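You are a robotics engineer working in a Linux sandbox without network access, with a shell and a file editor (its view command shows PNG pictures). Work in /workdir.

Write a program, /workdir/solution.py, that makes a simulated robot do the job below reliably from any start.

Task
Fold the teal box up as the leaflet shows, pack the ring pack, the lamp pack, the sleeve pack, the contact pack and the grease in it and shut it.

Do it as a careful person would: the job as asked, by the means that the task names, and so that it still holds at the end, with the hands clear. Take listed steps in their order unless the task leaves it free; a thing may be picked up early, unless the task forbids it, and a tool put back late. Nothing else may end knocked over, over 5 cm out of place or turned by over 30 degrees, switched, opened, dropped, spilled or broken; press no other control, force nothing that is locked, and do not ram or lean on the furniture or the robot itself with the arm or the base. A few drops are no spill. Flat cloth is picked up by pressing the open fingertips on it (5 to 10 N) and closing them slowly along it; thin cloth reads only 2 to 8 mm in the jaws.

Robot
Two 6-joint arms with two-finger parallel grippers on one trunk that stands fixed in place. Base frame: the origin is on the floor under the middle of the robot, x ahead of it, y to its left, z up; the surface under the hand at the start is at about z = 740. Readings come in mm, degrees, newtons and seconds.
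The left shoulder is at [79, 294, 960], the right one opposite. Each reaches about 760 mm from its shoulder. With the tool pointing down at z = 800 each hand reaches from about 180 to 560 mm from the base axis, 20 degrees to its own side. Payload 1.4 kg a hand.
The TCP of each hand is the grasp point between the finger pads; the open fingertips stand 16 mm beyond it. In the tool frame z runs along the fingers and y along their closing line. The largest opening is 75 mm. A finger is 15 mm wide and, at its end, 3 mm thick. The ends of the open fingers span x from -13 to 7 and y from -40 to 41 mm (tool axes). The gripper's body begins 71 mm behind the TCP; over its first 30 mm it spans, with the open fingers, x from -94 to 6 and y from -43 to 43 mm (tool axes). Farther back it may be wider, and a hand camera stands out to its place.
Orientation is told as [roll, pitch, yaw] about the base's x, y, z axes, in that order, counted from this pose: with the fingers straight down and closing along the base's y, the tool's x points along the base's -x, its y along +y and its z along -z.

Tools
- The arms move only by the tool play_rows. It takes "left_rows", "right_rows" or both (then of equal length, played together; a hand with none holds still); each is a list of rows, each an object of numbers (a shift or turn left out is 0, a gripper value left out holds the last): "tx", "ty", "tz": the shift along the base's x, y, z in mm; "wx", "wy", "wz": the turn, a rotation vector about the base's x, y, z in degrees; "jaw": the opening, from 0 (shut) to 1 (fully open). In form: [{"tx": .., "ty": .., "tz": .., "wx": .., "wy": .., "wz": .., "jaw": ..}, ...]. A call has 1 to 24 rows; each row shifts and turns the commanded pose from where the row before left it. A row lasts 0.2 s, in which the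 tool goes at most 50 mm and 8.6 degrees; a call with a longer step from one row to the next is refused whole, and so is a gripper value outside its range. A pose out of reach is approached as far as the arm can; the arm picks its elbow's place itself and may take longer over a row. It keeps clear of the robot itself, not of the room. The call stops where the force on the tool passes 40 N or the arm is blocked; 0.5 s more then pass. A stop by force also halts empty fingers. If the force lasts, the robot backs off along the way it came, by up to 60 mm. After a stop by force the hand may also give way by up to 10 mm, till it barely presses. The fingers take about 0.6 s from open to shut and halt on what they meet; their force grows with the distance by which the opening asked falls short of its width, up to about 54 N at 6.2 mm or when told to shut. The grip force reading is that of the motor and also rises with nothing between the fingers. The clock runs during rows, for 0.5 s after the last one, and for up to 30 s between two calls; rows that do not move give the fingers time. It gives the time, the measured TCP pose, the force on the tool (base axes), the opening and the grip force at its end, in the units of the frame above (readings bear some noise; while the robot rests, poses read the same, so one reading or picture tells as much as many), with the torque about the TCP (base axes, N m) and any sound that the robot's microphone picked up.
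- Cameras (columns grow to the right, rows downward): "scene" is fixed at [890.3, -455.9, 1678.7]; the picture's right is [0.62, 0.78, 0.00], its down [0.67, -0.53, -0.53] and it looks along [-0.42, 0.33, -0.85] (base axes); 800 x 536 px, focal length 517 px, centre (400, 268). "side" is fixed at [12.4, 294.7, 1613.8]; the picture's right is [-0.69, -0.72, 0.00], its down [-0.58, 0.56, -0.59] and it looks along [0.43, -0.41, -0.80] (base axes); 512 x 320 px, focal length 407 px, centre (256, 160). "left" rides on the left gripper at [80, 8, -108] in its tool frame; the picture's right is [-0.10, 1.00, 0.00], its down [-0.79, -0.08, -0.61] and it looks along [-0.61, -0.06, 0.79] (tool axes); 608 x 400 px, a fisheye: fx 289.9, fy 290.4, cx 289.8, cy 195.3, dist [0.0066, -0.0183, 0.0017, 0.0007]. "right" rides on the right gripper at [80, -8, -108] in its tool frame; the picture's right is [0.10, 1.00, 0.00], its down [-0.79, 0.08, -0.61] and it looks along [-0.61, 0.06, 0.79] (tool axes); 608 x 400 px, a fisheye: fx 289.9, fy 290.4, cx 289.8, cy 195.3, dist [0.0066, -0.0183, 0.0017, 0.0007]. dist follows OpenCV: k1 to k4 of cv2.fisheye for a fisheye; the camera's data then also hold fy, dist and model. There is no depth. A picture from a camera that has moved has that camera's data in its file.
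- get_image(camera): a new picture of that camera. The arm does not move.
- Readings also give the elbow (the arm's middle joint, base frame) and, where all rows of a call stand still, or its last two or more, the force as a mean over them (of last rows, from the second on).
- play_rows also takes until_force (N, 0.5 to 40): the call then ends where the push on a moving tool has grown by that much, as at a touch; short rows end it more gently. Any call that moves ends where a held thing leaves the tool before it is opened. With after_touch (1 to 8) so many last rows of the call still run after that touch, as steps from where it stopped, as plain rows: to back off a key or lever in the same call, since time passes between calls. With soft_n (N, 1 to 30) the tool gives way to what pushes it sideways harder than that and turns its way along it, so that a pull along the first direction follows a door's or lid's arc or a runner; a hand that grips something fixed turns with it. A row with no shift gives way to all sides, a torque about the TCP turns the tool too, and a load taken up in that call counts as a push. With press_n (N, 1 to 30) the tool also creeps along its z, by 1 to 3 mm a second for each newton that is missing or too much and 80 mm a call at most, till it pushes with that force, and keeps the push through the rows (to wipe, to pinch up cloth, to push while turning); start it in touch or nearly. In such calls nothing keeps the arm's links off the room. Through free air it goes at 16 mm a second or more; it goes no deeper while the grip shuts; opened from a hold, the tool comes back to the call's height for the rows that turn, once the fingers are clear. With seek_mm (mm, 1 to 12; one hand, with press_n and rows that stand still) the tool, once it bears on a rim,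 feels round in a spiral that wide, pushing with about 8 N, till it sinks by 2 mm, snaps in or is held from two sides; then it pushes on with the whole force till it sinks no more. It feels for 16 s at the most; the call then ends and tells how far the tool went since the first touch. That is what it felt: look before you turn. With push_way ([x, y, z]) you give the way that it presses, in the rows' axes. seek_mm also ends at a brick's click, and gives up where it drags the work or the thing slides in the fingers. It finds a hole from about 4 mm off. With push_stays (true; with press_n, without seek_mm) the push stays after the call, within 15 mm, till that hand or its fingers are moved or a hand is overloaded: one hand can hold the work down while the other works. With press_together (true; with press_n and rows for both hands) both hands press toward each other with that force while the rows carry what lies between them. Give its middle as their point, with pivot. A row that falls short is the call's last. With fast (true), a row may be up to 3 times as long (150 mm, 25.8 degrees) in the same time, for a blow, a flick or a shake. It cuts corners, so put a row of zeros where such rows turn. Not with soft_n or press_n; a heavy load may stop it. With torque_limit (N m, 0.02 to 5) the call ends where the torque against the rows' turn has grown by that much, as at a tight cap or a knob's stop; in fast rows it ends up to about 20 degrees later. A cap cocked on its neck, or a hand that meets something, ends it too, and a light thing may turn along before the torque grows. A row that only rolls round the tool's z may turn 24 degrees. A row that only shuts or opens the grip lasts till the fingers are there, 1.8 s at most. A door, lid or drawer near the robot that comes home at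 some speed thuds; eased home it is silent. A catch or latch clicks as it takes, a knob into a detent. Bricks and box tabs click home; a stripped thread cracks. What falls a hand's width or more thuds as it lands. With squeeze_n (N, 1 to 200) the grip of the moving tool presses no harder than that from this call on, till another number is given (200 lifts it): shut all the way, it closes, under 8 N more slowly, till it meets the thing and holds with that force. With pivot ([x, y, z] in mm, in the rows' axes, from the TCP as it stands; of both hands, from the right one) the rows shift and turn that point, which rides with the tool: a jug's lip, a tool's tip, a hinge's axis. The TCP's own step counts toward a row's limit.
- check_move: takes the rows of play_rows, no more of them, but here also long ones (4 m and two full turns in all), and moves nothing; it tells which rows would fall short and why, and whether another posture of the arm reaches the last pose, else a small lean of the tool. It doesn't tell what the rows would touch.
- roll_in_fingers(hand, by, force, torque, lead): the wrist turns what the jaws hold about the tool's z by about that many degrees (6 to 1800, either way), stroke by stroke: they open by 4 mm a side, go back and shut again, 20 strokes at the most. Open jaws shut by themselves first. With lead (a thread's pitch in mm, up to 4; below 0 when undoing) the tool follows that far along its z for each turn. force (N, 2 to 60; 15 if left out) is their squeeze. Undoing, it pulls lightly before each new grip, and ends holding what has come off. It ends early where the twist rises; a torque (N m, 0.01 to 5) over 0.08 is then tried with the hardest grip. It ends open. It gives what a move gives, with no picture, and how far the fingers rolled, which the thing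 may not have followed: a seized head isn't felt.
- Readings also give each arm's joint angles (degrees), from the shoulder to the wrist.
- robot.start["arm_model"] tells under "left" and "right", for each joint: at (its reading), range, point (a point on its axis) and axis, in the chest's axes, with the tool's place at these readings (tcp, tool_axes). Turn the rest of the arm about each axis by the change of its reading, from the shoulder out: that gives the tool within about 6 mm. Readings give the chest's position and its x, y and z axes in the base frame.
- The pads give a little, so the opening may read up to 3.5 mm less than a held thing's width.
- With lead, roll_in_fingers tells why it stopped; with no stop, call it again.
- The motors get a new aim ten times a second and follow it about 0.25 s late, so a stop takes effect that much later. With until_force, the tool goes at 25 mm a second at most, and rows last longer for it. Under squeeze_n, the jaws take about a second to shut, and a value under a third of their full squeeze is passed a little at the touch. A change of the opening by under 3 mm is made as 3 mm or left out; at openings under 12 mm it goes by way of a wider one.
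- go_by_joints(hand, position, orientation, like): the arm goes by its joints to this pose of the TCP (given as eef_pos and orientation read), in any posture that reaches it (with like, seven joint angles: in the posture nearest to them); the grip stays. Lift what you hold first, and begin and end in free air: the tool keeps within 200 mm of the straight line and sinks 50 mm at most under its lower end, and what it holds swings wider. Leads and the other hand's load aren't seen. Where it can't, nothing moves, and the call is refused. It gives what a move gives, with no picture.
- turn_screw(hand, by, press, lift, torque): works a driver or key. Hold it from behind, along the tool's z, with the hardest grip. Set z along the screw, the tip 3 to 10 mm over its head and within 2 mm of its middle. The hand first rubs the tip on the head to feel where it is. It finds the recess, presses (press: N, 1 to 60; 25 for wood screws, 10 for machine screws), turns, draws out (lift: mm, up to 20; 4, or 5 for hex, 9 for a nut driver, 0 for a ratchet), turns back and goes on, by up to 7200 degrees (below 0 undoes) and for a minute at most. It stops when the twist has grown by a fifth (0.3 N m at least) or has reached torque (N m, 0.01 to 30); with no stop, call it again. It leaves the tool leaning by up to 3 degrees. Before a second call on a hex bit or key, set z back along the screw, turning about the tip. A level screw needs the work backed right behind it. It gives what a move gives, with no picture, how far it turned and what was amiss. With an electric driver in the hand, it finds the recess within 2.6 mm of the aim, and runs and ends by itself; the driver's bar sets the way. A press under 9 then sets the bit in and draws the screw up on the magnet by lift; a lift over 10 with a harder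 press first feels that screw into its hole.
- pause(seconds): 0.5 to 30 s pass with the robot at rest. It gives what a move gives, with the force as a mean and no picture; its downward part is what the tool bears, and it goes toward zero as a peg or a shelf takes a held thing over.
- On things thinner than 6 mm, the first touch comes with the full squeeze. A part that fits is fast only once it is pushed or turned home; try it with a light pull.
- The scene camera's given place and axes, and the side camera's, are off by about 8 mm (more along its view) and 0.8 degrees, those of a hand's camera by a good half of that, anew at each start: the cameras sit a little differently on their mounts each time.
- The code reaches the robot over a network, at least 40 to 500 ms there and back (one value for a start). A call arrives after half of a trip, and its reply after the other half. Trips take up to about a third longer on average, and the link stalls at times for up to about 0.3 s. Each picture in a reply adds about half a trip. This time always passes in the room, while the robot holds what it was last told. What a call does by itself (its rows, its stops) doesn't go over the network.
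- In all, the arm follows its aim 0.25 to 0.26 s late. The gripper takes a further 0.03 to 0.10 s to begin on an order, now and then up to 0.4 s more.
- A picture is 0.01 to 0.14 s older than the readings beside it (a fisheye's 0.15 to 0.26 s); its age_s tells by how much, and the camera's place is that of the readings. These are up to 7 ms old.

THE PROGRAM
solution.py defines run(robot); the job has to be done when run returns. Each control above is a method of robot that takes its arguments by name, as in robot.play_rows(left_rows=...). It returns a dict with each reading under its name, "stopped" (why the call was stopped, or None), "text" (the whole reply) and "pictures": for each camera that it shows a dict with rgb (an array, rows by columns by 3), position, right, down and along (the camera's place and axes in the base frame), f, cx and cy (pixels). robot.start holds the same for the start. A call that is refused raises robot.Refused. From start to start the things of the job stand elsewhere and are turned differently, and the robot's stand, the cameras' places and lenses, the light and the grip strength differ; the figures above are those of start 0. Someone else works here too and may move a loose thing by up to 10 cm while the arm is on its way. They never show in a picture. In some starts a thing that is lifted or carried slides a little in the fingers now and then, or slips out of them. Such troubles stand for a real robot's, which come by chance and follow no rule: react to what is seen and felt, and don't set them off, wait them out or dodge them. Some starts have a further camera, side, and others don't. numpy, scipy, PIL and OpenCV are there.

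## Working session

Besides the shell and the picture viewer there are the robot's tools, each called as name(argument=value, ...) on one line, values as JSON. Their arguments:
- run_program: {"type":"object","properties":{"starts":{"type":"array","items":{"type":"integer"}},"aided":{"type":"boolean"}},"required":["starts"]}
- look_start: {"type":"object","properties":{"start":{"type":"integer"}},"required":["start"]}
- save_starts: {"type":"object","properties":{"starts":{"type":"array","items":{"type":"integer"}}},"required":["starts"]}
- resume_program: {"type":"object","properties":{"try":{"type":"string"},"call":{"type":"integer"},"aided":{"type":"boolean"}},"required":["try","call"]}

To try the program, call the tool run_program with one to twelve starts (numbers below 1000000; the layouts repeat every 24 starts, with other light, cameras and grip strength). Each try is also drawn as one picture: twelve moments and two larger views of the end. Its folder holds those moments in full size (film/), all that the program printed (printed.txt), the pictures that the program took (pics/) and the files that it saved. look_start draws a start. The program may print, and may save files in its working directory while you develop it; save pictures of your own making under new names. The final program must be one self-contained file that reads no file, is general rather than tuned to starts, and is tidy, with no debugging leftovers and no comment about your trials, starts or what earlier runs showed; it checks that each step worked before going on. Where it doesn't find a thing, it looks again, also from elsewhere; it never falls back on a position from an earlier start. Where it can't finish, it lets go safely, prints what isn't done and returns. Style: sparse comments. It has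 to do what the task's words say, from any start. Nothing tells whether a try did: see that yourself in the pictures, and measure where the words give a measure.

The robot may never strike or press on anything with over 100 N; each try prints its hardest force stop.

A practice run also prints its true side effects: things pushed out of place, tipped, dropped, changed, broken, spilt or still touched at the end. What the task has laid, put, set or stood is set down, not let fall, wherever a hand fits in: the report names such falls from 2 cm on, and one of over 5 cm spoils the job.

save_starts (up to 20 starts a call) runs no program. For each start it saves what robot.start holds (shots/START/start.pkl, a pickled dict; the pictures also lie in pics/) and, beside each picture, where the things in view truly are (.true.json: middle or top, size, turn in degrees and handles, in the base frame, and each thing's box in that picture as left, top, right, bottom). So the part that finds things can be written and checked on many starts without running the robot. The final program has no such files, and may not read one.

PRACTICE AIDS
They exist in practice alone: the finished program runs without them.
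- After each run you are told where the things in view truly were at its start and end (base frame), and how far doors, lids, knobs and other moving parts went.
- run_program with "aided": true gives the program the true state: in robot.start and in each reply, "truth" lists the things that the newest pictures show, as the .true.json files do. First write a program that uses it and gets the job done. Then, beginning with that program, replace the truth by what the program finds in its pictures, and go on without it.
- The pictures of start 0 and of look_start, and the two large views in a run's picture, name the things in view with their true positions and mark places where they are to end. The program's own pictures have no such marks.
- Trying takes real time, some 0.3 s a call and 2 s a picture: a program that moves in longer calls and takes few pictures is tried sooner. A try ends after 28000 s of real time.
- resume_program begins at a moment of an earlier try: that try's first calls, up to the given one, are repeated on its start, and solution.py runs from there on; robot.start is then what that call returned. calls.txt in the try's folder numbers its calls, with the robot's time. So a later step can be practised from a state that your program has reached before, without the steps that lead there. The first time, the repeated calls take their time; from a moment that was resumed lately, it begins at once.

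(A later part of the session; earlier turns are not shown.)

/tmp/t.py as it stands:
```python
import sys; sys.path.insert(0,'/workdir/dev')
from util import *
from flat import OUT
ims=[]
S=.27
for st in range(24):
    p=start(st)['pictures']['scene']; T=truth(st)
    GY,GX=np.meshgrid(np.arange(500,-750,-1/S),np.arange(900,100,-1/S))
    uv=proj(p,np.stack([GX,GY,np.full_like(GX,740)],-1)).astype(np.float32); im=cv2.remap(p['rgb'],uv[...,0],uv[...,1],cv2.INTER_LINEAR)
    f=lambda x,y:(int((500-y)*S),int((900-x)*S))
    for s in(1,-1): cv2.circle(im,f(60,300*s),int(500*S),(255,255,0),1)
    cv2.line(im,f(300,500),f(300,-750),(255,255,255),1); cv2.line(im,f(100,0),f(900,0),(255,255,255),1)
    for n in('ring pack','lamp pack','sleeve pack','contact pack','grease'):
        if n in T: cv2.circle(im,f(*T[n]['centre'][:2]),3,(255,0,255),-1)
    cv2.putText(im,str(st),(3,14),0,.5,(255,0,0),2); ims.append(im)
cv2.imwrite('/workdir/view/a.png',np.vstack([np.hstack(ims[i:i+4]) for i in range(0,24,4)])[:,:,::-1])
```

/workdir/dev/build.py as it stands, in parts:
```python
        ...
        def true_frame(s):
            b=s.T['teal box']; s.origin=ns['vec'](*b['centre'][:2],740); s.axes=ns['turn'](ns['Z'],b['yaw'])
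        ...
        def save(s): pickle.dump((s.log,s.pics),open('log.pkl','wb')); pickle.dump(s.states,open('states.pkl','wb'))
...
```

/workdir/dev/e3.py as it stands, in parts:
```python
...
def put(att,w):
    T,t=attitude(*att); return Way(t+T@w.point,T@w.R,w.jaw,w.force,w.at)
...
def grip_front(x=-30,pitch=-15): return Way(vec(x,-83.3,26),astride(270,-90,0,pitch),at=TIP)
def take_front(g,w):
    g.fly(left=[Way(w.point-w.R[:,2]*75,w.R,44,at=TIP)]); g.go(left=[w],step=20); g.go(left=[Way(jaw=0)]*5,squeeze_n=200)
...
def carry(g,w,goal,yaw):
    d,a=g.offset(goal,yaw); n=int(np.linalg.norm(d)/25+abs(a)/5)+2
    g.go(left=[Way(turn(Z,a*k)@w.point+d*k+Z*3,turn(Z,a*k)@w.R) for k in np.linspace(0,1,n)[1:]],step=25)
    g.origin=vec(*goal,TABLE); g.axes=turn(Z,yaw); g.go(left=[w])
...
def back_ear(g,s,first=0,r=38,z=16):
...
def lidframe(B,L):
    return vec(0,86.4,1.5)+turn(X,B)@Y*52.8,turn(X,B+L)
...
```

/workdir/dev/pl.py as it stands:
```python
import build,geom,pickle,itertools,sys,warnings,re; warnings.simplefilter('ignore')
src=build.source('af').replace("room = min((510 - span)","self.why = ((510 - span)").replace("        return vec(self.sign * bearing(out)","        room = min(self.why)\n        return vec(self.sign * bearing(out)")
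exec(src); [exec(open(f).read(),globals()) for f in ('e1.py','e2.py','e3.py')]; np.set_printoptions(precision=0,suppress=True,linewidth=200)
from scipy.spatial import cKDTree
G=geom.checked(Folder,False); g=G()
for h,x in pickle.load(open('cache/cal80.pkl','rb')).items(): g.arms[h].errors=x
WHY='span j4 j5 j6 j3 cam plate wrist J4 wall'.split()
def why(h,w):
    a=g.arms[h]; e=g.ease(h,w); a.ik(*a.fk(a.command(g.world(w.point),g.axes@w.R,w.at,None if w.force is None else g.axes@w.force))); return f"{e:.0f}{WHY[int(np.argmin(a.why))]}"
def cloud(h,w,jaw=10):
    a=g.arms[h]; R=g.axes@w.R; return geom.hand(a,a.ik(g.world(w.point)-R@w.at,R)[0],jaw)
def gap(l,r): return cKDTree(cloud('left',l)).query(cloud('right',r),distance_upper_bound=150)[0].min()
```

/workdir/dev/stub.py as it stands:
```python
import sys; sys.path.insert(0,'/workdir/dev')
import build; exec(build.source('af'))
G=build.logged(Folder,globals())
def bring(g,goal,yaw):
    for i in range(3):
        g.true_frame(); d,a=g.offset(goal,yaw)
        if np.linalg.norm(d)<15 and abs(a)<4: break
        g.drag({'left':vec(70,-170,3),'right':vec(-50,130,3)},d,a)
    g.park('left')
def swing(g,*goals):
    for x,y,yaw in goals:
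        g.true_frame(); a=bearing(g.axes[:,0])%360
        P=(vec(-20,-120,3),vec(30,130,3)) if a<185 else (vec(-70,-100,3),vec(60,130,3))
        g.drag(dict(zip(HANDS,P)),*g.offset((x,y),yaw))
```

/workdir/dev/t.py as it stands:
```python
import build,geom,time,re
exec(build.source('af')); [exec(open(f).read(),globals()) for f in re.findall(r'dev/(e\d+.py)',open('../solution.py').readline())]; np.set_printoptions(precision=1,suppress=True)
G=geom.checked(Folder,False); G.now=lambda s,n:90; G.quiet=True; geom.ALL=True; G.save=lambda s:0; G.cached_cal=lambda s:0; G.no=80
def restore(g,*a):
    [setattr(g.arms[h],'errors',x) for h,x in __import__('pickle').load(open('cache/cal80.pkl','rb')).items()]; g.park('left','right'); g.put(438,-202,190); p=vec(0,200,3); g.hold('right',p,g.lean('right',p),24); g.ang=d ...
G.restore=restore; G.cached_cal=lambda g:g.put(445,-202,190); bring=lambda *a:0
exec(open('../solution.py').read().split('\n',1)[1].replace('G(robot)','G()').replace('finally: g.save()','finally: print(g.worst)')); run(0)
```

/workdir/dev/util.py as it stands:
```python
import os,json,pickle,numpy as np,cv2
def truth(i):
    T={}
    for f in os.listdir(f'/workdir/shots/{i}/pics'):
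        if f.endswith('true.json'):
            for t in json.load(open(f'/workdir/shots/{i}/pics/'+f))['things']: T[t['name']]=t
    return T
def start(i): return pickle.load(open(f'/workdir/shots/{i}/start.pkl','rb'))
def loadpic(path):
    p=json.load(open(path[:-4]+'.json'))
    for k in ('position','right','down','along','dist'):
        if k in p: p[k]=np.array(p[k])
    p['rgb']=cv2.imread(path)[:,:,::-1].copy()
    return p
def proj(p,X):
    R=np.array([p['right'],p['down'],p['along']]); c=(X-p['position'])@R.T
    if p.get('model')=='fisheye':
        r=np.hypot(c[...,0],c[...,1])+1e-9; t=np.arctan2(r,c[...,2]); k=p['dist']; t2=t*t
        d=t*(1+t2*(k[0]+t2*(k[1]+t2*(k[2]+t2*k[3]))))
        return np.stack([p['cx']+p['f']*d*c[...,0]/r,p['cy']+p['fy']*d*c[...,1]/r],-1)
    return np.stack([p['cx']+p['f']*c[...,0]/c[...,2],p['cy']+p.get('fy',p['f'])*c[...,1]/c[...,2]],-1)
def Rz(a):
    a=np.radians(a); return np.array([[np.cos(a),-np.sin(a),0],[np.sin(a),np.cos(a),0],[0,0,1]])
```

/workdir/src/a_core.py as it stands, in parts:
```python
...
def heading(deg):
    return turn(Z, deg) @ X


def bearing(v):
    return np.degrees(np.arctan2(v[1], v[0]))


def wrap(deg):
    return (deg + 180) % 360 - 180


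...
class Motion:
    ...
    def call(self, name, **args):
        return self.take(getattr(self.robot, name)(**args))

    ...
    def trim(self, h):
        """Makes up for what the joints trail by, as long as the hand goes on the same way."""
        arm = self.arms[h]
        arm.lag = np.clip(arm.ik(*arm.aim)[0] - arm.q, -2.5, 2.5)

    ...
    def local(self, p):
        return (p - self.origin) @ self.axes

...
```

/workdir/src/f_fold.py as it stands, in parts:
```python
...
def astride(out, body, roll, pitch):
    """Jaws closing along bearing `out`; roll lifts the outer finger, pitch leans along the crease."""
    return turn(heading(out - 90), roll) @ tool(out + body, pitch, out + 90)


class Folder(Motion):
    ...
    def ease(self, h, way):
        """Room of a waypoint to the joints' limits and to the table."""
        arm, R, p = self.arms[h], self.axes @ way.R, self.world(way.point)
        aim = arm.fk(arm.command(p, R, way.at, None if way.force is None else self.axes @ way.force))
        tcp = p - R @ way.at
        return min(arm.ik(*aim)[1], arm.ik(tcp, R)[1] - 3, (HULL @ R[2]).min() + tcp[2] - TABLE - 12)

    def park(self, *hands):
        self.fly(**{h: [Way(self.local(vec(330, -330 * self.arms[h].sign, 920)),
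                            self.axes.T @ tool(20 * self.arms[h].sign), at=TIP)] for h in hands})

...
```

```bash
cd /workdir/dev; cat > s2.py <<'E'
from pl import *
def P(B,L,s,x,t,d,b,off=6):
    O,T=lidframe(B,L); return Way(O+T@vec(x,s,-off),astride(d-180,b,-t,0),at=TIP)
for pose in ((465,-90,183),(470,-100,172)):
  g.put(*pose); L=grip_front(25,-12); print(pose,why('left',L),why('left',put((0,12),L)))
  for d in (210,225,240):
    for b in (90,-90):
      for t in (50,58):
        R=astride(d-180,b,-t,0); p=vec(62,225,14); u=heading(d)
        W=[Way(p-u*70+Z*50,R,at=TIP),Way(p-u*70+Z*10,R,at=TIP),Way(p,R,at=TIP),P(45,5,80,55,t,d,b),P(90,15,80,55,t,d,b),P(45,5,120,45,45,d,b,25),P(88,45,120,20,35,d,b),P(90,90,120,10,25,d,b)]
        print(d,b,t,[why('right',w) for w in W],round(min(999,gap(L,W[4]))))
E
python3 s2.py
```

```text
(465, -90, 183) 18span 37span
210 90 50 ['9cam', '9cam', '21j3', '18j3', '14j3', '29j3', '36j6', '30j6'] 99
210 90 58 ['7cam', '7cam', '12j3', '13j3', '7j3', '29j3', '36j6', '30j6'] 99
210 -90 50 ['-28j6', '-28j6', '-10j6', '-0j3', '7J4', '-9j6', '25j6', '30j6'] 91
210 -90 58 ['-29j6', '-29j6', '-8j6', '-4j3', '-3J4', '-9j6', '25j6', '30j6'] 91
225 90 50 ['-6wall', '-6wall', '14wall', '27j5', '23j3', '19wall', '47j3', '46j6'] 104
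225 90 58 ['-10wall', '-10wall', '10wall', '19j5', '17j3', '19wall', '47j3', '46j6'] 105
225 -90 50 ['-59j6', '-59j6', '-35j6', '-22j6', '2j3', '-32j6', '8j6', '13j6'] 104
225 -90 58 ['-65j6', '-65j6', '-35j6', '-21j6', '2j3', '-32j6', '8j6', '13j6'] 105
240 90 50 ['-15wall', '-15wall', '7wall', '23j5', '28j5', '13wall', '46cam', '53cam'] 105
240 90 58 ['-19wall', '-19wall', '2wall', '14j5', '21j5', '13wall', '46cam', '53cam'] 106
240 -90 50 ['-45j6', '-45j6', '-63j6', '-49j6', '-19j6', '-57j6', '-10j6', '-4j6'] 105
240 -90 58 ['-37j6', '-37j6', '-61j6', '-52j6', '-16j6', '-57j6', '-10j6', '-4j6'] 106
(470, -100, 172) 8span 22span
210 90 50 ['-15J4', '-15J4', '5j3', '4j3', '8j3', '16j3', '25j6', '20j6'] 99
210 90 58 ['-22J4', '-22J4', '-2J4', '-1j3', '1j3', '16j3', '25j6', '20j6'] 99
210 -90 50 ['-41J4', '-42J4', '-16J4', '-10J4', '2J4', '1J4', '36j3', '39j6'] 91
210 -90 58 ['-48J4', '-48J4', '-26J4', '-21J4', '-7J4', '1J4', '36j3', '39j6'] 91
225 90 50 ['-1cam', '-1cam', '17j3', '15j3', '15j3', '26j3', '41j6', '36j6'] 104
225 90 58 ['-4cam', '-4cam', '12cam', '11j3', '8j3', '26j3', '41j6', '36j6'] 105
225 -90 50 ['-46j6', '-46j6', '-19j6', '-6J4', '4J4', '-17j6', '20j6', '23j6'] 104
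225 -90 58 ['-53j6', '-53j6', '-18j6', '-12J4', '-5J4', '-17j6', '20j6', '23j6'] 105
240 90 50 ['-7wall', '-7wall', '14wall', '23cam', '25j3', '18wall', '48cam', '52j6'] 105
240 90 58 ['-11wall', '-11wall', '9wall', '17j5', '19j3', '18wall', '48cam', '52j6'] 106
240 -90 50 ['-55j6', '-55j6', '-47j6', '-31j6', '-2j6', '-42j6', '3j6', '7j6'] 105
240 -90 58 ['-45j6', '-45j6', '-50j6', '-30j6', '0j3', '-42j6', '3j6', '7j6'] 106
```

```bash
cd /workdir; cat >> dev/e3.py <<'E'
def lidway(B,L,tilt,s=120,x=20,off=5,force=None):
    O,T=lidframe(B,L); return Way(O+T@vec(x,s,-off),astride(30,90,-tilt,0),force=force,at=TIP)
def raise_back(g,w):
    g.go(left=[put((0,k),w) for k in (4,8,12)],step=15)
    R=astride(30,90,-52,0); p=vec(62,220,14); u=heading(210)
    g.fly(right=[Way(p-u*65+Z*120,R,0,at=TIP)])
    g.go(right=[Way(p-u*65+Z*12),Way(p)],step=20)
    g.go(left=[put((0,k),w) for k in (8,4,0)],right=[Way(p+Z*25)],step=10)
    g.go(right=[lidway(B,B/7,52,75,55) for B in (25,40,55,70,82)],step=20)
    g.go(right=[lidway(90,20,52,75,55,force=-Y*1.5),Way(force=-Y*1.5)],step=20)
    g.go(right=[lidway(B,L,52,100,55,off=22) for B,L in ((75,10),(55,5),(42,0))]+[Way(vec(130,300,190))],step=20)
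def shut(g):
    R=astride(270,-90,-40,-10)
    g.fly(left=[Way(vec(10,-125,80),R,0,at=TIP)]); g.go(left=[Way(vec(10,-105,35)),Way(vec(10,-93,30))],step=15)
    w=lidway(42,3,48,x=50,off=18); g.fly(right=[Way(w.point+vec(70,50,40),w.R,0,at=TIP)])
    g.go(right=[w]+[lidway(B,L,t,x=x) for B,L,t,x in ((55,8,48,50),(65,12,45,45),(78,18,42,40),(85,30,38,30),(87,42,34,20))],step=20)
    g.go(right=[lidway(*a,off=3) for a in ((88,54,30),(88,66,26))],step=15)
    g.go(right=[lidway(88,78,24,off=3)],step=10)
    g.go(right=[lidway(90,86,22,off=2)],step=10)
    g.go(right=[lidway(90,90,22,off=1.5,force=-Z*6)],step=10)
    g.go(right=[lidway(90,90,22,off=1.5,force=-Z*12-Y*4)],left=[Way(force=Y*4)],step=10)
    g.go(right=[Way(force=-Z*20-Y*4)]*4,step=10)
    g.go(right=[Way(),Way(g.tip('right')+Z*100)],left=[Way(),Way(g.tip('left')-Y*40)],step=15)
    g.call('pause',seconds=3)
E
cat > solution.py <<'E'
exec(open('/workdir/dev/stub.py').read()); exec(open('/workdir/dev/e1.py').read()); exec(open('/workdir/dev/e2.py').read()); exec(open('/workdir/dev/e3.py').read())
def run(robot):
    g=G(robot); g.restore('054_start80',167); g.ang=dict(R=90,L=90,RBe=80,LBe=80,RFe=90,LFe=90,F=90,T=90,I=90)
    try:
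        w=grip_front(25,-12)
        if g.quiet: g.put(465,-90,183); g.park('right'); take_front(g,w)
        g.go(left=[Way(force=-Z*10)])
        back_ear(g,-1,45); back_ear(g,1,45); g.go(left=[Way()])
        raise_back(g,w); g.go(left=[Way(jaw=40)]*3+[Way(w.point+Z*70)]); g.true_frame(); shut(g)
    except Trouble as e: print(e)
    finally: g.save()
E
cd dev; python3 t.py
```

```text
slant (10.5, 260, 32)
go  t=24 room 24 gap 24 body 43 rLBe
go  t=26 room 32 gap 21 body 38 rLBe
slant (12.0, 270, 32)
go  t=56 room -5 gap 117 body 112 rtable
shut  t=64 room 7 gap 999 body 177 rtable
go  t=77 room 30 gap 14 body 38 rR
go  t=79 room 31 gap 16 body 27 rR
[np.float64(-5.4431131700018796), np.float64(14.229290039525031), np.float64(26.511235179840806)]
```

```bash
cd /workdir; sed -i 's/+\[Way(vec(130,300,190))\],step=20)/+[Way(vec(90,270,150))],step=20)/' dev/e3.py; cd dev; python3 t.py | tail -4
```

```text
shut  t=63 room 7 gap 999 body 177 rtable
go  t=76 room 30 gap 14 body 38 rR
go  t=78 room 31 gap 16 body 27 rR
[np.float64(7.212973275551273), np.float64(14.229114279487145), np.float64(26.511416912357923)]
```

resume_program(try="054_start80", call=167, aided=true)

```text
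start 80: the program ran to its end; ended at 485 s after 28 calls; force stops 0; side effects: none; picture: runs/055_start80/film.png
truly, at the start (base frame, mm): teal box middle [505.0, 21.0, 741.0], turned 161.0 degrees; ring pack middle [612.0, 309.0, 750.0], turned -54.0 degrees; teal box inside top [505.0, 19.0, 743.0], turned 161.0 degrees; lamp pack middle [536.0, 373.0, 751.0], turned -38.0 degrees; sleeve pack middle [393.0, 244.0, 750.0], turned -137.0 degrees; contact pack middle [462.0, 310.0, 749.0], turned 155.0 degrees; grease middle [301.0, 219.0, 750.0], turned -89.0 degrees; teal box right back ear middle [347.0, -43.0, 741.0], turned to 0.0 degrees (shut 90.0, open 0.0); teal box right side middle [384.0, 63.0, 741.0], turned to 0.0 degrees (shut 90.0, open 0.0); teal box right lid wing middle [320.0, -152.0, 741.0], turned to 0.0 degrees (shut 90.0, open 0.0); teal box back wall middle [468.0, -86.0, 741.0], turned to -0.0 degrees (shut 90.0, open 0.0); teal box right front ear middle [422.0, 169.0, 741.0], turned to -0.0 degrees (shut 90.0, open 0.0); teal box lid middle [432.0, -188.0, 741.0], turned to 0.0 degrees (shut 90.0, open 0.0); green patch lead middle [287.0, 473.0, 743.0]; green patch plug middle [405.0, 439.0, 745.0], turned -78.0 degrees; teal box front wall middle [543.0, 128.0, 741.0], turned to -0.0 degrees (shut 90.0, open 0.0)
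truly, at the end (base frame, mm): teal box middle [478.0, -89.0, 741.0], turned -167.0 degrees; ring pack middle [612.0, 309.0, 750.0], turned -54.0 degrees; teal box inside top [478.0, -91.0, 743.0], turned -167.0 degrees; lamp pack middle [536.0, 373.0, 751.0], turned -38.0 degrees; sleeve pack middle [393.0, 244.0, 750.0], turned -137.0 degrees; contact pack middle [462.0, 310.0, 749.0], turned 155.0 degrees; grease middle [301.0, 219.0, 750.0], turned -89.0 degrees; teal box wall top middle [460.0, -7.0, 795.0], turned to 79.7 degrees (shut 90.0, open 0.0); teal box front wall middle [459.0, -4.0, 768.0], turned to 89.6 degrees (shut 90.0, open 0.0); teal box inner wall middle [461.0, -11.0, 770.0], turned to 99.4 degrees (shut 90.0, open 0.0); teal box right side middle [378.0, -111.0, 768.0], turned to 88.7 degrees (shut 90.0, open 0.0); teal box right front ear middle [389.0, -23.0, 769.0], turned to 89.6 degrees (shut 90.0, open 0.0); teal box right back ear middle [425.0, -185.0, 769.0], turned to 91.8 degrees (shut 90.0, open 0.0); teal box left side middle [578.0, -67.0, 768.0], turned to 88.8 degrees (shut 90.0, open 0.0); teal box back wall middle [502.0, -197.0, 753.0], turned to 26.3 degrees (shut 90.0, open 0.0); teal box left back ear middle [567.0, -152.0, 769.0], turned to 94.0 degrees (shut 90.0, open 0.0)
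truly, parts that move: teal box right back ear turns from 90 (shut) to 0 (open) degrees: 0 at the start, 0 to 168.5 on the way, 91.8 at the end; teal box right side turns from 90 (shut) to 0 (open) degrees: 0 at the start, 0 to 88.8 on the way, 88.7 at the end; teal box right lid wing turns from 90 (shut) to 0 (open) degrees: 0 at the start, 0 to 100.3 on the way, 100.2 at the end; teal box back wall turns from 90 (shut) to 0 (open) degrees: -0 at the start, -2.6 to 90.6 on the way, 26.3 at the end; teal box right front ear turns from 90 (shut) to 0 (open) degrees: -0 at the start, -0 to 89.6 on the way, 89.6 at the end; teal box lid turns from 90 (shut) to 0 (open) degrees: 0 at the start, -0.1 to 14.9 on the way, 1.1 at the end; teal box front wall turns from 90 (shut) to 0 (open) degrees: -0 at the start, -0 to 89.8 on the way, 89.6 at the end; teal box left back ear turns from 90 (shut) to 0 (open) degrees: 78 at the start, 78 to 172 on the way, 94 at the end
```

```bash
cd /workdir; cat runs/055*/out.txt
```

```text
#168 go t=415 l[24 -82 28] e[-1 2 2] F[-5 4 10] o9/55 | 466,-86,182 F=90 I=101 L=89 Flap=100 RBe=77 Rw=100 R=89 T=80
slant (10.5, 260, 32)
#169 back_ear t=420 r[-96 131 95] e[-3 2 4] F[11 -1 -1] o0/43 | 466,-86,182 LBe=78 Lw=101
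#170 go t=425 r[-92 48 24] e[1 2 8] F[7 2 2] o0/42 | 468,-85,183 LBe=172
#171 go t=428 r[-27 48 94] e[0 -2 -2] F[0 1 -2] o0/42 | 468,-85,183 LBe=94
slant (12.0, 270, 32)
#172 back_ear t=429 r[93 127 92] e[-1 -2 1] F[-3 -1 0] o0/43 | 468,-85,183 
#173 go t=434 r[90 48 16] e[-3 3 0] F[-3 1 0] o0/43 | 465,-85,181 RBe=168
#174 go t=437 r[27 50 93] e[0 0 -3] F[0 0 -2] o0/43 | 465,-85,181 RBe=92
#175 go t=438 l[24 -83 30] e[-1 1 4] F[-1 1 0] o9/55 | 465,-85,181 
#176 go t=439 l[24 -88 30] e[-1 1 4] F[-2 2 3] o9/55 | 467,-82,182 t11 z758 B=-2
#177 raise_back t=444 r[117 252 134] e[-1 -1 0] F[-2 2 -1] o0/42 | 467,-82,182 t11 z758 
#178 go t=446 r[65 222 13] e[3 2 -1] F[4 2 1] o0/42 | 479,-74,186 t10 z757 B=-3
#179 go t=448 l[14 -82 30] e[-11 1 4] F[4 -5 0] o9/55 r[67 218 35] e[5 -2 -4] F[-1 1 -3] o0/42 | 483,-82,186 t1 z745 Lid=9
#180 go t=451 r[67 94 115] e[12 0 -14] F[-1 3 -2] o0/42 | 489,-75,188 t1 z744 B=78 I=100 Lid=10
#181 go t=452 r[72 62 115] e[17 -3 -12] F[5 3 2] o0/42 | 489,-75,188 t1 z744 B=91 Lid=15
#182 go t=456 r[89 268 149] e[-1 -2 -1] F[0 -1 -2] o0/42 | 481,-80,184 t1 z743 Lid=2
#183 go t=458 l[21 -86 90] e[-4 -3 -6] F[1 0 -1] o40/0 | 480,-80,184 Lid=1
#184 shut t=460 l[10 -125 75] e[0 0 -5] F[4 0 1] o0/42 | 480,-80,184 
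#185 go t=462 l[10 -94 31] e[0 -1 1] F[3 -1 1] o0/42 | 480,-80,184 
#186 shut t=463 r[119 272 148] e[-1 -2 0] F[-2 1 0] o0/42 | 480,-80,184 
#187 go t=468 r[19 17 153] e[-1 -1 3] F[4 2 -1] o0/43 | 494,-68,190 B=25 I=99
#188 go t=470 r[19 -17 114] e[-1 1 4] F[8 2 0] o0/42 | 494,-68,190 B=26
#189 go t=471 r[20 -28 90] e[0 0 3] F[7 3 0] o0/42 | 494,-68,190 
#190 go t=472 r[19 -33 67] e[-1 0 2] F[2 1 0] o0/42 | 494,-68,190 
#191 go t=474 r[42 -20 34] e[22 14 -21] F[0 1 1] o0/42 | 494,-68,190 
#192 go t=476 l[11 -79 38] e[1 14 8] F[0 0 1] o0/43 r[68 -22 17] e[48 11 -38] F[2 2 0] o0/43 | 494,-84,191 t2 z744 
#193 go t=478 r[84 -12 5] e[64 22 -51] F[0 0 3] o0/42 | 478,-89,193 
#194 go t=481 l[8 -117 34] e[-3 2 -4] F[-2 1 -1] o0/42 r[79 -13 105] e[-4 -1 0] F[-3 -1 -1] o0/43 | 478,-89,193 
#195 shut t=485 | 478,-89,193 
```

```bash
cd /workdir; cat >> dev/e3.py <<'E'
def shut(g,w):
    R=astride(30,90,-52,0); p=vec(62,230,25); u=heading(210)
    g.fly(right=[Way(p-u*65+Z*120,R,0,at=TIP)])
    g.go(right=[Way(p-u*65+Z*5),Way(p)],step=20)
    g.go(right=[lidway(B,B/7,52,100,55) for B in (28,42,56,70,82)]+[lidway(88,24,46,110,45)],step=20)
    R=astride(270,-90,-40,-10)
    g.go(left=[Way(jaw=40)]*3+[Way(w.point+Z*50),Way(w.point+vec(0,-60,50),jaw=0),Way(vec(10,-105,35),R),Way(vec(10,-93,30))],step=30); g.true_frame()
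    g.go(right=[lidway(*a,off=3) for a in ((88,42,36),(88,54,30),(88,66,26))],step=15)
    g.go(right=[lidway(88,78,24,off=3)],step=10)
    g.go(right=[lidway(90,86,22,off=2)],step=10)
    g.go(right=[lidway(90,90,22,off=1.5,force=-Z*6)],step=10)
    g.go(right=[lidway(90,90,22,off=1.5,force=-Z*12-Y*4)],left=[Way(force=Y*4)],step=10)
    g.go(right=[Way(force=-Z*20-Y*4)]*4,step=10)
    g.go(right=[Way(),Way(g.tip('right')+Z*100)],left=[Way(),Way(g.tip('left')-Y*40)],step=15)
    g.call('pause',seconds=3)
E
cat > solution.py <<'E'
exec(open('/workdir/dev/stub.py').read()); exec(open('/workdir/dev/e1.py').read()); exec(open('/workdir/dev/e2.py').read()); exec(open('/workdir/dev/e3.py').read())
def run(robot):
    g=G(robot); g.restore('055_start80',182); g.ang=dict(R=90,L=90,RBe=80,LBe=80,RFe=90,LFe=90,F=90,T=90,I=90)
    try:
        w=grip_front(25,-12)
        if g.quiet: g.put(481,-80,184); g.park('right'); take_front(g,w)
        g.true_frame(); w=Way(g.tip('left'),w.R,at=TIP); shut(g,w)
    except Trouble as e: print(e)
    finally: g.save()
E
cd dev; python3 t.py
```

```text
go  t=38 room 31 gap 12 body 35 rR
go  t=41 room 32 gap 15 body 24 rR
[np.float64(13.139979705755565), np.float64(11.833643720278275), np.float64(23.996621125235375)]
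```

resume_program(try="055_start80", call=182, aided=true)

```text
start 80: the program ran to its end; ended at 472 s after 5 calls; force stops 0; side effects: none; picture: runs/056_start80/film.png
truly, at the start (base frame, mm): teal box middle [505.0, 21.0, 741.0], turned 161.0 degrees; ring pack middle [612.0, 309.0, 750.0], turned -54.0 degrees; teal box inside top [505.0, 19.0, 743.0], turned 161.0 degrees; lamp pack middle [536.0, 373.0, 751.0], turned -38.0 degrees; sleeve pack middle [393.0, 244.0, 750.0], turned -137.0 degrees; contact pack middle [462.0, 310.0, 749.0], turned 155.0 degrees; grease middle [301.0, 219.0, 750.0], turned -89.0 degrees; teal box right back ear middle [347.0, -43.0, 741.0], turned to 0.0 degrees (shut 90.0, open 0.0); teal box right side middle [384.0, 63.0, 741.0], turned to 0.0 degrees (shut 90.0, open 0.0); teal box right lid wing middle [320.0, -152.0, 741.0], turned to 0.0 degrees (shut 90.0, open 0.0); teal box back wall middle [468.0, -86.0, 741.0], turned to -0.0 degrees (shut 90.0, open 0.0); teal box right front ear middle [422.0, 169.0, 741.0], turned to -0.0 degrees (shut 90.0, open 0.0); teal box lid middle [432.0, -188.0, 741.0], turned to 0.0 degrees (shut 90.0, open 0.0); green patch lead middle [287.0, 473.0, 743.0]; green patch plug middle [405.0, 439.0, 745.0], turned -78.0 degrees; teal box front wall middle [543.0, 128.0, 741.0], turned to -0.0 degrees (shut 90.0, open 0.0)
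truly, at the end (base frame, mm): teal box middle [509.0, 134.0, 741.0], turned 167.0 degrees; ring pack middle [612.0, 309.0, 750.0], turned -54.0 degrees; teal box inside top [508.0, 133.0, 743.0], turned 167.0 degrees; lamp pack middle [536.0, 373.0, 751.0], turned -38.0 degrees; sleeve pack middle [393.0, 244.0, 750.0], turned -137.0 degrees; contact pack middle [462.0, 310.0, 749.0], turned 155.0 degrees; grease middle [301.0, 219.0, 750.0], turned -89.0 degrees; teal box back wall middle [485.0, 29.0, 757.0], turned to 35.6 degrees (shut 90.0, open 0.0); teal box right back ear middle [420.0, 70.0, 769.0], turned to 91.6 degrees (shut 90.0, open 0.0); teal box lid middle [467.0, -55.0, 822.0], turned to 2.1 degrees (shut 90.0, open 0.0); teal box left back ear middle [562.0, 39.0, 769.0], turned to 93.8 degrees (shut 90.0, open 0.0); teal box right lid wing middle [377.0, -26.0, 841.0], turned to 100.1 degrees (shut 90.0, open 0.0); teal box right side middle [409.0, 156.0, 768.0], turned to 88.8 degrees (shut 90.0, open 0.0); teal box left lid wing middle [560.0, -66.0, 841.0], turned to 100.4 degrees (shut 90.0, open 0.0); teal box left side middle [608.0, 112.0, 768.0], turned to 88.8 degrees (shut 90.0, open 0.0); teal box lid flap middle [456.0, -102.0, 887.0], turned to 100.8 degrees (shut 90.0, open 0.0)
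truly, parts that move: teal box right back ear turns from 90 (shut) to 0 (open) degrees: 0 at the start, 0 to 168.5 on the way, 91.6 at the end; teal box right side turns from 90 (shut) to 0 (open) degrees: 0 at the start, 0 to 88.8 on the way, 88.8 at the end; teal box right lid wing turns from 90 (shut) to 0 (open) degrees: 0 at the start, 0 to 100.3 on the way, 100.1 at the end; teal box back wall turns from 90 (shut) to 0 (open) degrees: -0 at the start, -2.6 to 90.6 on the way, 35.6 at the end; teal box right front ear turns from 90 (shut) to 0 (open) degrees: -0 at the start, -0 to -0 on the way, -0 at the end; teal box lid turns from 90 (shut) to 0 (open) degrees: 0 at the start, -0.1 to 17.9 on the way, 2.1 at the end; teal box front wall turns from 90 (shut) to 0 (open) degrees: -0 at the start, -0 to 89.9 on the way, 89.9 at the end; teal box left back ear turns from 90 (shut) to 0 (open) degrees: 78 at the start, 78 to 172 on the way, 93.8 at the end
```

```bash
cd /workdir; cat runs/056*/out.txt
```

```text
#183 shut t=457 r[118 262 146] e[-1 0 1] F[0 1 -1] o0/42 | 480,-80,184 t1 z743 F=90 I=100 L=89 Lid=2 Flap=100 RBe=92 Rw=100 R=89 T=80
#184 go t=460 r[62 229 28] e[0 -1 3] F[1 0 2] o0/42 | 480,-80,184 t1 z743 B=33
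#185 go t=464 r[40 57 160] e[-5 5 2] F[3 2 0] o0/42 | 477,-79,184 t1 z743 Lw=100 Lid=18
#186 go t=468 l[8 -95 29] e[-2 -2 -1] F[4 -3 2] o0/42 | 501,109,167 B=38 LBe=94 Lid=2
#187 go t=472 ['right hand out of reach, approached as far as the arm can: row 16 (row 16: the arm would meet the other arm; short by 5.0 mm and 0.0 degrees)'] r[17 36 153] e[-3 54 43] F[4 7 -1] o0/42 | 509,134,167 B=36 Flap=101
a move was stopped
```

```bash
cd /workdir/dev; cat > s3.py <<'E'
from pl import *
import util
g.put(0,0,0); NAMES=['ring pack','lamp pack','sleeve pack','contact pack','grease']; bad=0
for st in range(24):
    T=util.truth(st); o=f'{st} '
    for n in NAMES:
        if n not in T: o+=' ?'; continue
        t=T[n]; p=vec(*t['centre'][:2],4); best=(-99,)
        for h in HANDS:
          for out in ([t['yaw']+90] if n!='grease' else range(0,180,30)):
            for body in (90,-90):
              for pitch in range(-42,43,7):
                for roll in (0,-10,10):
                    e=g.ease(h,Way(p,astride(out,body,roll,pitch),at=TIP)); best=max(best,(min(e,6)-.05*abs(pitch)-.4*abs(roll),e,h[0],pitch,roll))
        o+=f" ({p[0]:.0f},{p[1]:.0f}){best[2]}{best[3]}"+(f"r{best[4]}" if best[4] else '')+(f"!{best[1]:.0f}" if best[1]<3 else '')
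    print(o,flush=True)
E
time python3 s3.py
```

```text
0  (296,226)l0 (571,108)l28 (414,221)l0 (291,35)l0 (317,124)l0
1  (490,82)l0 (319,-60)l0 (294,-198)r0 (575,-65)r-7r-10 (383,18)l0
2  (562,236)l-14 (428,112)l0 (427,240)l0 (286,232)l0 (324,144)l0
3  (358,11)r0 (629,75)l35 (364,187)l0 (528,150)l-14 (388,98)l0
4  (470,199)l0 (321,186)l0 (352,17)l0 (481,57)l7 (588,247)l-14
5  (459,217)l0 (565,241)l7 (346,141)l0 (511,88)l-14 (326,63)l0
6  (369,-65)r0 (593,-9)r35 (512,82)l0 (311,108)l0 (466,-10)r0
7  (630,179)l35 (548,314)l0 (408,271)l0 (353,197)l0 (313,89)l0
8  (612,309)l-35 (536,373)l-7 (393,244)l0 (462,310)l0 (301,219)l0
9  (521,155)l-7 (466,255)l0 (315,63)l0 (351,165)l0 (385,310)l0
10  (522,178)l-7 (417,151)l0 (271,-4)l7 (343,77)l0 (240,95)l0
11  (553,-11)r28 (378,-38)r0 (326,-107)r0 (335,88)l0 (475,40)l0
12  (564,109)l21 (689,244)l-42!-3 (465,229)l0 (306,65)l0 (407,95)l0
13  (543,123)l0r10 (618,331)l28 (419,131)l0 (547,244)l-14 (426,280)l0
14  (683,53)l42r10!-3 (401,-9)r0 (557,163)l21 (461,76)l0 (344,97)l0
15  (597,-6)r-35 (647,90)l42!3 (483,88)l0 (269,0)l0 (314,134)l0
16  (473,182)l0 (343,200)l0 (560,153)l-21 (283,-18)r0 (332,84)l0
17  (604,41)r-42!3 (318,-111)l0 (528,67)l14 (410,-40)r0 (426,112)l0
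18  (388,179)l0 (520,99)l14 (394,67)l0 (625,222)l-35 (278,76)l0
19  (547,10)l-28 (668,81)r42r10!-29 (580,156)l28 (395,-5)l0 (442,129)l0
20  (700,116)l35r-10!-8 (499,70)l0 (434,150)l0 (321,166)l0 (360,-12)r0
21  (328,-60)r0 (426,131)l0 (291,95)r0 (551,87)l-21 (355,29)l0
22  (541,224)l-7 (420,229)l0 (346,43)l0 (543,108)l-21 (313,160)l0
23  (572,129)l-21 (429,34)l0 (474,209)l0 (358,97)l0 (261,178)l0
real	0m33.278s
user	0m32.842s
sys	0m0.242s
```

```bash
cd /workdir/dev; cat > s2.py <<'E'
from pl import *
def P(B,L,s,x,t,d,b,off=6):
    O,T=lidframe(B,L); return Way(O+T@vec(x,s,-off),astride(d-180,b,-t,0),at=TIP)
SL={'ring':(-56,33,0),'lamp':(4,33,0),'sleeve':(58,33,0),'contact':(40,-38,90),'grease':(-42,-36,0)}
for pose in ((415,-70,220),(425,-60,208),(430,-50,196)):
  g.put(*pose); L=grip_front(25,-12); print(pose,why('left',L),why('left',put((0,18),L)))
  for d in (180,195,210):
      b,t=90,52
      R=astride(d-180,b,-t,0); p=vec(62,225,14); u=heading(d)
      W=[Way(p-u*70+Z*120,R,at=TIP),Way(p-u*70+Z*10,R,at=TIP),Way(p,R,at=TIP),P(45,5,80,55,t,d,b),P(90,15,80,55,t,d,b),P(88,45,120,20,35,d,b),P(90,90,120,10,25,d,b)]
      print(d,[why('right',w) for w in W],round(min(999,gap(L,W[4]))))
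  for n,(x,y,o) in SL.items():
      print(n,[(b,[p for p in range(-35,36,7) if min(g.ease('left',Way(vec(x,y,z),astride(o,b,0,p),at=TIP)) for z in (8,85))>3]) for b in (90,-90)])
E
python3 s2.py
```

```text
(415, -70, 220) 21cam 13cam
180 ['14wall', '14wall', '22j5', '34j3', '17j3', '34j3', '32j6'] 40
195 ['-2wall', '-2wall', '20wall', '25j5', '28j3', '34cam', '30cam'] 67
210 ['-10wall', '-10wall', '14wall', '21j5', '24j5', '36cam', '31cam'] 74
ring [(90, [28, 35]), (-90, [])]
lamp [(90, [21, 28, 35]), (-90, [])]
sleeve [(90, [21, 28, 35]), (-90, [])]
contact [(90, [-28, -21, -14, -7, 0, 7, 14, 21, 28, 35]), (-90, [-35, -28, -21, -14, -7, 0, 7, 14, 21, 28, 35])]
grease [(90, [7, 14, 21, 28, 35]), (-90, [])]
(425, -60, 208) 24cam 18cam
180 ['21j3', '17j3', '22j3', '20j3', '10j3', '25j6', '18j6'] 40
195 ['9wall', '9wall', '22j5', '31j3', '17j3', '36cam', '35j6'] 67
210 ['-5wall', '-5wall', '18wall', '23j5', '28j3', '36cam', '35cam'] 88
ring [(90, [28, 35]), (-90, [])]
lamp [(90, [21, 28, 35]), (-90, [])]
sleeve [(90, [21, 28, 35]), (-90, [])]
contact [(90, [-7, 0, 7, 14, 21, 28, 35]), (-90, [-21, -14, -7, 0, 7, 14, 21, 28, 35])]
grease [(90, [14, 21, 28, 35]), (-90, [])]
(430, -50, 196) 28cam 24cam
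180 ['-7J4', '-9J4', '9j3', '5j3', '4J4', '10j6', '3j6'] 40
195 ['16J4', '11j3', '18j3', '14j3', '9j3', '27j6', '21j6'] 67
210 ['8wall', '8wall', '22j5', '25j3', '16j3', '36cam', '37j6'] 99
ring [(90, [35]), (-90, [])]
lamp [(90, [21, 28, 35]), (-90, [])]
sleeve [(90, [14, 21, 28, 35]), (-90, [])]
contact [(90, [-7, 0, 7, 14, 21, 28, 35]), (-90, [7, 14, 21, 28, 35])]
grease [(90, [14, 21, 28, 35]), (-90, [])]
```

```bash
cd /workdir; cat > dev/e4.py <<'E'
ITEMS={'ring pack':(66,48,20),'lamp pack':(66,40,22),'sleeve pack':(60,36,20),'contact pack':(64,32,18),'grease':(49,49,21)}
SLOTS={'ring pack':(-55,32,0),'lamp pack':(5,32,0),'sleeve pack':(59,32,0),'contact pack':(38,-34,90),'grease':(-42,-34,0)}
def grasp(p,out,pitch,up=0,jaw=None):
    R=astride(out,90,0,pitch); return Way(p+Z*up-R[:,2]*min(up,25)*0,R,jaw,at=TIP)
def clear_of_walls(w):
    edges=[w.R@vec(x,0,-1) for x in (0,-.6)]
    P=[w.point+w.R[:,0]*s*8+e*(58-w.point[2])/e[2] for e,s in zip(edges,(1,-1))]
    return all(abs(p[0])<92 and -72<p[1]<72 for p in P)
def pack(g,name):
    t=g.T[name]; p=g.local(vec(*t['centre']))*[1,1,0]+Z*7; yaw=t['yaw']-bearing(g.axes[:,0]); width=ITEMS[name][1]
    x,y,o=SLOTS[name]; q=vec(x,y,10); best=(-99,); rnd=name=='grease'
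    for h in HANDS:
        for pitch in range(-14,36,7):
            def opt(p,outs,ok=lambda w:True):
                return max([(min(10,*(g.ease(h,grasp(p,a,pitch,up)) for up in (0,85))),a) for a in outs if ok(grasp(p,a,pitch))]+[(-99,0)])
            a=opt(p,range(0,360,30) if rnd else (yaw+90,yaw-90)); b=opt(q,(o,o+180),clear_of_walls)
            best=max(best,(min(a[0],b[0])-.05*abs(pitch),h,pitch,a[1],b[1]))
    print(name,best); _,h,pitch,a,b=best
    g.fly(**{h:[grasp(p,a,pitch,85,width+20)]})
    g.go(**{h:[grasp(p,a,pitch,30)]},step=25); g.trim(h)
    g.go(**{h:[grasp(p,a,pitch,15),grasp(p,a,pitch)]},step=12)
    g.go(**{h:[Way(jaw=0)]*6},squeeze_n=12); q[2]=g.tip(h)[2]+1; g.arms[h].lag*=0
    g.go(**{h:[grasp(p,a,pitch,80)]},step=20)
    g.fly(**{h:[grasp(q,b,pitch,80)]})
    g.go(**{h:[grasp(q,b,pitch,35)]},step=20); g.trim(h)
    g.go(**{h:[grasp(q,b,pitch,15),grasp(q,b,pitch,0),Way()]},step=10)
    g.go(**{h:[Way(jaw=width+9)]*3+[grasp(q,b,pitch,30),grasp(q,b,pitch,90)]},step=20); g.arms[h].lag*=0
    if h=='right': g.park(h)
    t=g.T[name]; print(name,g.local(vec(*t['centre'])),wrap(t['yaw']-bearing(g.axes[:,0])),t['tilt'])
def lidway(B,L,tilt,s=120,x=20,off=5,force=None):
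    O,T=lidframe(B,L); return Way(O+T@vec(x,s,-off),astride(15,90,-tilt,0),force=force,at=TIP)
def shut(g):
    R=astride(270,-90,-45,0)
    g.fly(left=[Way(vec(-10,-125,80),R,0,at=TIP)]); g.go(left=[Way(vec(-10,-105,35)),Way(vec(-10,-93,30))],step=15)
    R=astride(15,90,-52,0); p=vec(62,230,25); u=heading(195)
    g.fly(right=[Way(p-u*65+Z*120,R,0,at=TIP)])
    g.go(right=[Way(p-u*65+Z*5),Way(p)],step=20)
    g.go(right=[lidway(B,B/7,52,100,55) for B in (28,42,56,70,82)]+[lidway(88,24,46,110,45)],step=20)
    g.go(right=[lidway(*a,off=3) for a in ((88,42,38),(88,54,34),(88,66,30))],step=15)
    g.go(right=[lidway(88,78,28,off=3)],step=10)
    g.go(right=[lidway(90,86,26,off=2)],step=10)
    g.go(right=[lidway(90,90,26,off=1.5,force=-Z*6)],step=10)
    g.go(right=[lidway(90,90,26,off=1.5,force=-Z*12-Y*4)],left=[Way(force=Y*4)],step=10)
    g.go(right=[Way(force=-Z*20-Y*4)]*4,step=10)
    g.go(right=[Way(),Way(g.tip('right')+Z*100)],left=[Way(),Way(g.tip('left')-Y*40)],step=15)
    g.call('pause',seconds=3)
E
cat > solution.py <<'E'
exec(open('/workdir/dev/stub.py').read()); exec(open('/workdir/dev/e1.py').read()); exec(open('/workdir/dev/e2.py').read()); exec(open('/workdir/dev/e3.py').read()); exec(open('/workdir/dev/e4.py').read())
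def run(robot):
    g=G(robot); g.restore('055_start80',182); g.ang=dict(R=90,L=90,RBe=80,LBe=80,RFe=90,LFe=90,F=90,T=90,I=90)
    try:
        w=grip_front(25,-12)
        if g.quiet: g.put(481,-80,184); g.park('right'); take_front(g,w); g.T=__import__('util').truth(8)
        g.true_frame(); w=Way(g.tip('left'),w.R,at=TIP); g.park('right'); carry(g,w,(425,-60),208)
        g.go(left=[Way(jaw=40)]*3+[Way(w.point+Z*70)]); g.true_frame()
        for n in ITEMS: pack(g,n)
        g.true_frame(); shut(g)
    except Trouble as e: print(e)
    finally: g.save()
E
cd dev; python3 t.py
```

```text
ring pack (np.float64(1.0159995721875532), 'left', 35, np.float64(8.0), 0)
pack  t=25 room 3 gap 999 body 123 ltable
go  t=27 room 5 gap 999 body 68 ltable
go  t=32 room 3 gap 999 body 54 ltable
pack  t=35 room 5 gap 999 body 73 lT
go  t=39 room 28 gap 999 body 4 lT
go  t=41 room 22 gap 999 body 4 lT
ring pack [-338.3 -238.    10. ] 98.0 0
lamp pack (8.6, 'left', 28, np.float64(24.0), 0)
lamp pack [-301.3 -330.2   11. ] 114.0 0
sleeve pack (8.95, 'left', 21, np.float64(105.0), 0)
sleeve pack [-114.5 -283.4   10. ] 15.0 0
contact pack (10.0, 'left', 0, np.float64(397.0), 270)
contact pack [-206.4 -309.3    9. ] -53.0 0
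grease (9.3, 'left', 14, 330, 0)
grease [ -21.5 -304.6   10. ] 63.0 0
go  t=144 room 22 gap 23 body 36 rR
[np.float64(2.7829262254546734), np.float64(22.55039998457166), np.float64(4.072211806352724)]
```

```bash
cd /workdir; python3 - <<'E'
s=open('dev/e4.py').read()
s=s.replace("SLOTS={'ring pack':(-55,32,0),'lamp pack':(5,32,0),'sleeve pack':(59,32,0),'contact pack':(38,-34,90),'grease':(-42,-34,0)}","SLOTS={'ring pack':(-59,-20,0),'lamp pack':(4,-28,0),'sleeve pack':(62,40,0),'contact pack':(62,-34,0),'grease':(2,42,0)}")
s=s.replace("    return all(abs(p[0])<92 and -72<p[1]<72 for p in P)","    C=[w.point+w.R@vec(x,0,-106) for x in range(60,103,7)]\n    return all(abs(p[0])<92 and -73<p[1]<72 for p in P) and all(c[2]>60 or c[1]<-98 for c in C)")
open('dev/e4.py','w').write(s)
E
cd dev; python3 t.py
```

```text
ring pack (np.float64(1.0159995721875532), 'left', 35, np.float64(8.0), 0)
pack  t=25 room 3 gap 999 body 123 ltable
go  t=27 room 5 gap 999 body 68 ltable
go  t=32 room 3 gap 999 body 54 ltable
ring pack [-338.3 -238.    10. ] 98.0 0
lamp pack (9.3, 'left', 14, np.float64(24.0), 0)
lamp pack [-301.3 -330.2   11. ] 114.0 0
sleeve pack (np.float64(7.904404195324173), 'left', 21, np.float64(105.0), 0)
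sleeve pack [-114.5 -283.4   10. ] 15.0 0
contact pack (9.65, 'left', 7, np.float64(397.0), 0)
contact pack [-206.4 -309.3    9. ] -53.0 0
grease (np.float64(-1.0407891214531617), 'left', 21, 330, 0)
pack  t=112 room 1 gap 123 body 104 lT
go  t=113 room 3 gap 128 body 60 lT
go  t=115 room 6 gap 142 body 26 lT
go  t=118 room -0 gap 121 body 26 lT
grease [ -21.5 -304.6   10. ] 63.0 0
shut  t=121 room 8 gap 999 body 78 lT
go  t=143 room 22 gap 23 body 36 rR
[np.float64(-0.34988883764543743), np.float64(22.55275234702224), np.float64(19.069409236263336)]
```

resume_program(try="055_start80", call=182, aided=true)

```text
start 80: the program ran to its end; ended at 604 s after 62 calls; force stops 0; side effects: none; picture: runs/057_start80/film.png
truly, at the start (base frame, mm): teal box middle [505.0, 21.0, 741.0], turned 161.0 degrees; ring pack middle [612.0, 309.0, 750.0], turned -54.0 degrees; teal box inside top [505.0, 19.0, 743.0], turned 161.0 degrees; lamp pack middle [536.0, 373.0, 751.0], turned -38.0 degrees; sleeve pack middle [393.0, 244.0, 750.0], turned -137.0 degrees; contact pack middle [462.0, 310.0, 749.0], turned 155.0 degrees; grease middle [301.0, 219.0, 750.0], turned -89.0 degrees; teal box right back ear middle [347.0, -43.0, 741.0], turned to 0.0 degrees (shut 90.0, open 0.0); teal box right side middle [384.0, 63.0, 741.0], turned to 0.0 degrees (shut 90.0, open 0.0); teal box right lid wing middle [320.0, -152.0, 741.0], turned to 0.0 degrees (shut 90.0, open 0.0); teal box back wall middle [468.0, -86.0, 741.0], turned to -0.0 degrees (shut 90.0, open 0.0); teal box right front ear middle [422.0, 169.0, 741.0], turned to -0.0 degrees (shut 90.0, open 0.0); teal box lid middle [432.0, -188.0, 741.0], turned to 0.0 degrees (shut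 90.0, open 0.0); green patch lead middle [287.0, 473.0, 743.0]; green patch plug middle [405.0, 439.0, 745.0], turned -78.0 degrees; teal box front wall middle [543.0, 128.0, 741.0], turned to -0.0 degrees (shut 90.0, open 0.0)
truly, at the end (base frame, mm): teal box middle [420.0, 126.0, 741.0], turned -148.0 degrees; ring pack middle [462.0, 167.0, 753.0], turned -56.0 degrees; teal box inside top [421.0, 125.0, 743.0], turned -148.0 degrees; lamp pack middle [460.0, 359.0, 751.0], turned -42.0 degrees; sleeve pack middle [389.0, 56.0, 753.0], turned 123.0 degrees; contact pack middle [459.0, 303.0, 749.0], turned 155.0 degrees; grease middle [439.0, 87.0, 754.0], turned -53.0 degrees; teal box right back ear middle [404.0, 14.0, 769.0], turned to 83.2 degrees (shut 90.0, open 0.0); teal box right side middle [334.0, 72.0, 768.0], turned to 88.7 degrees (shut 90.0, open 0.0); teal box back wall middle [478.0, 34.0, 755.0], turned to 31.4 degrees (shut 90.0, open 0.0); teal box right lid wing middle [443.0, -87.0, 832.0], turned to 100.1 degrees (shut 90.0, open 0.0); teal box right front ear middle [314.0, 159.0, 769.0], turned to 89.6 degrees (shut 90.0, open 0.0); teal box inner wall middle [378.0, 194.0, 770.0], turned to 99.4 degrees (shut 90.0, open 0.0); teal box wall top middle [376.0, 197.0, 795.0], turned to 79.7 degrees (shut 90.0, open 0.0); teal box front wall middle [374.0, 200.0, 768.0], turned to 89.5 degrees (shut 90.0, open 0.0); teal box left back ear middle [525.0, 96.0, 769.0], turned to 93.9 degrees (shut 90.0, open 0.0)
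truly, parts that move: teal box right back ear turns from 90 (shut) to 0 (open) degrees: 0 at the start, 0 to 92.2 on the way, 83.2 at the end; teal box right side turns from 90 (shut) to 0 (open) degrees: 0 at the start, 0 to 88.8 on the way, 88.7 at the end; teal box right lid wing turns from 90 (shut) to 0 (open) degrees: 0 at the start, 0 to 100.2 on the way, 100.1 at the end; teal box back wall turns from 90 (shut) to 0 (open) degrees: -0 at the start, -0 to 63.6 on the way, 31.4 at the end; teal box right front ear turns from 90 (shut) to 0 (open) degrees: -0 at the start, -0 to 89.6 on the way, 89.6 at the end; teal box lid turns from 90 (shut) to 0 (open) degrees: 0 at the start, 0 to 5.2 on the way, 1.1 at the end; teal box front wall turns from 90 (shut) to 0 (open) degrees: -0 at the start, -0 to 89.7 on the way, 89.5 at the end; teal box wall top turns from 90 (shut) to 0 (open) degrees: 80 at the start, 79.6 to 80 on the way, 79.7 at the end
```

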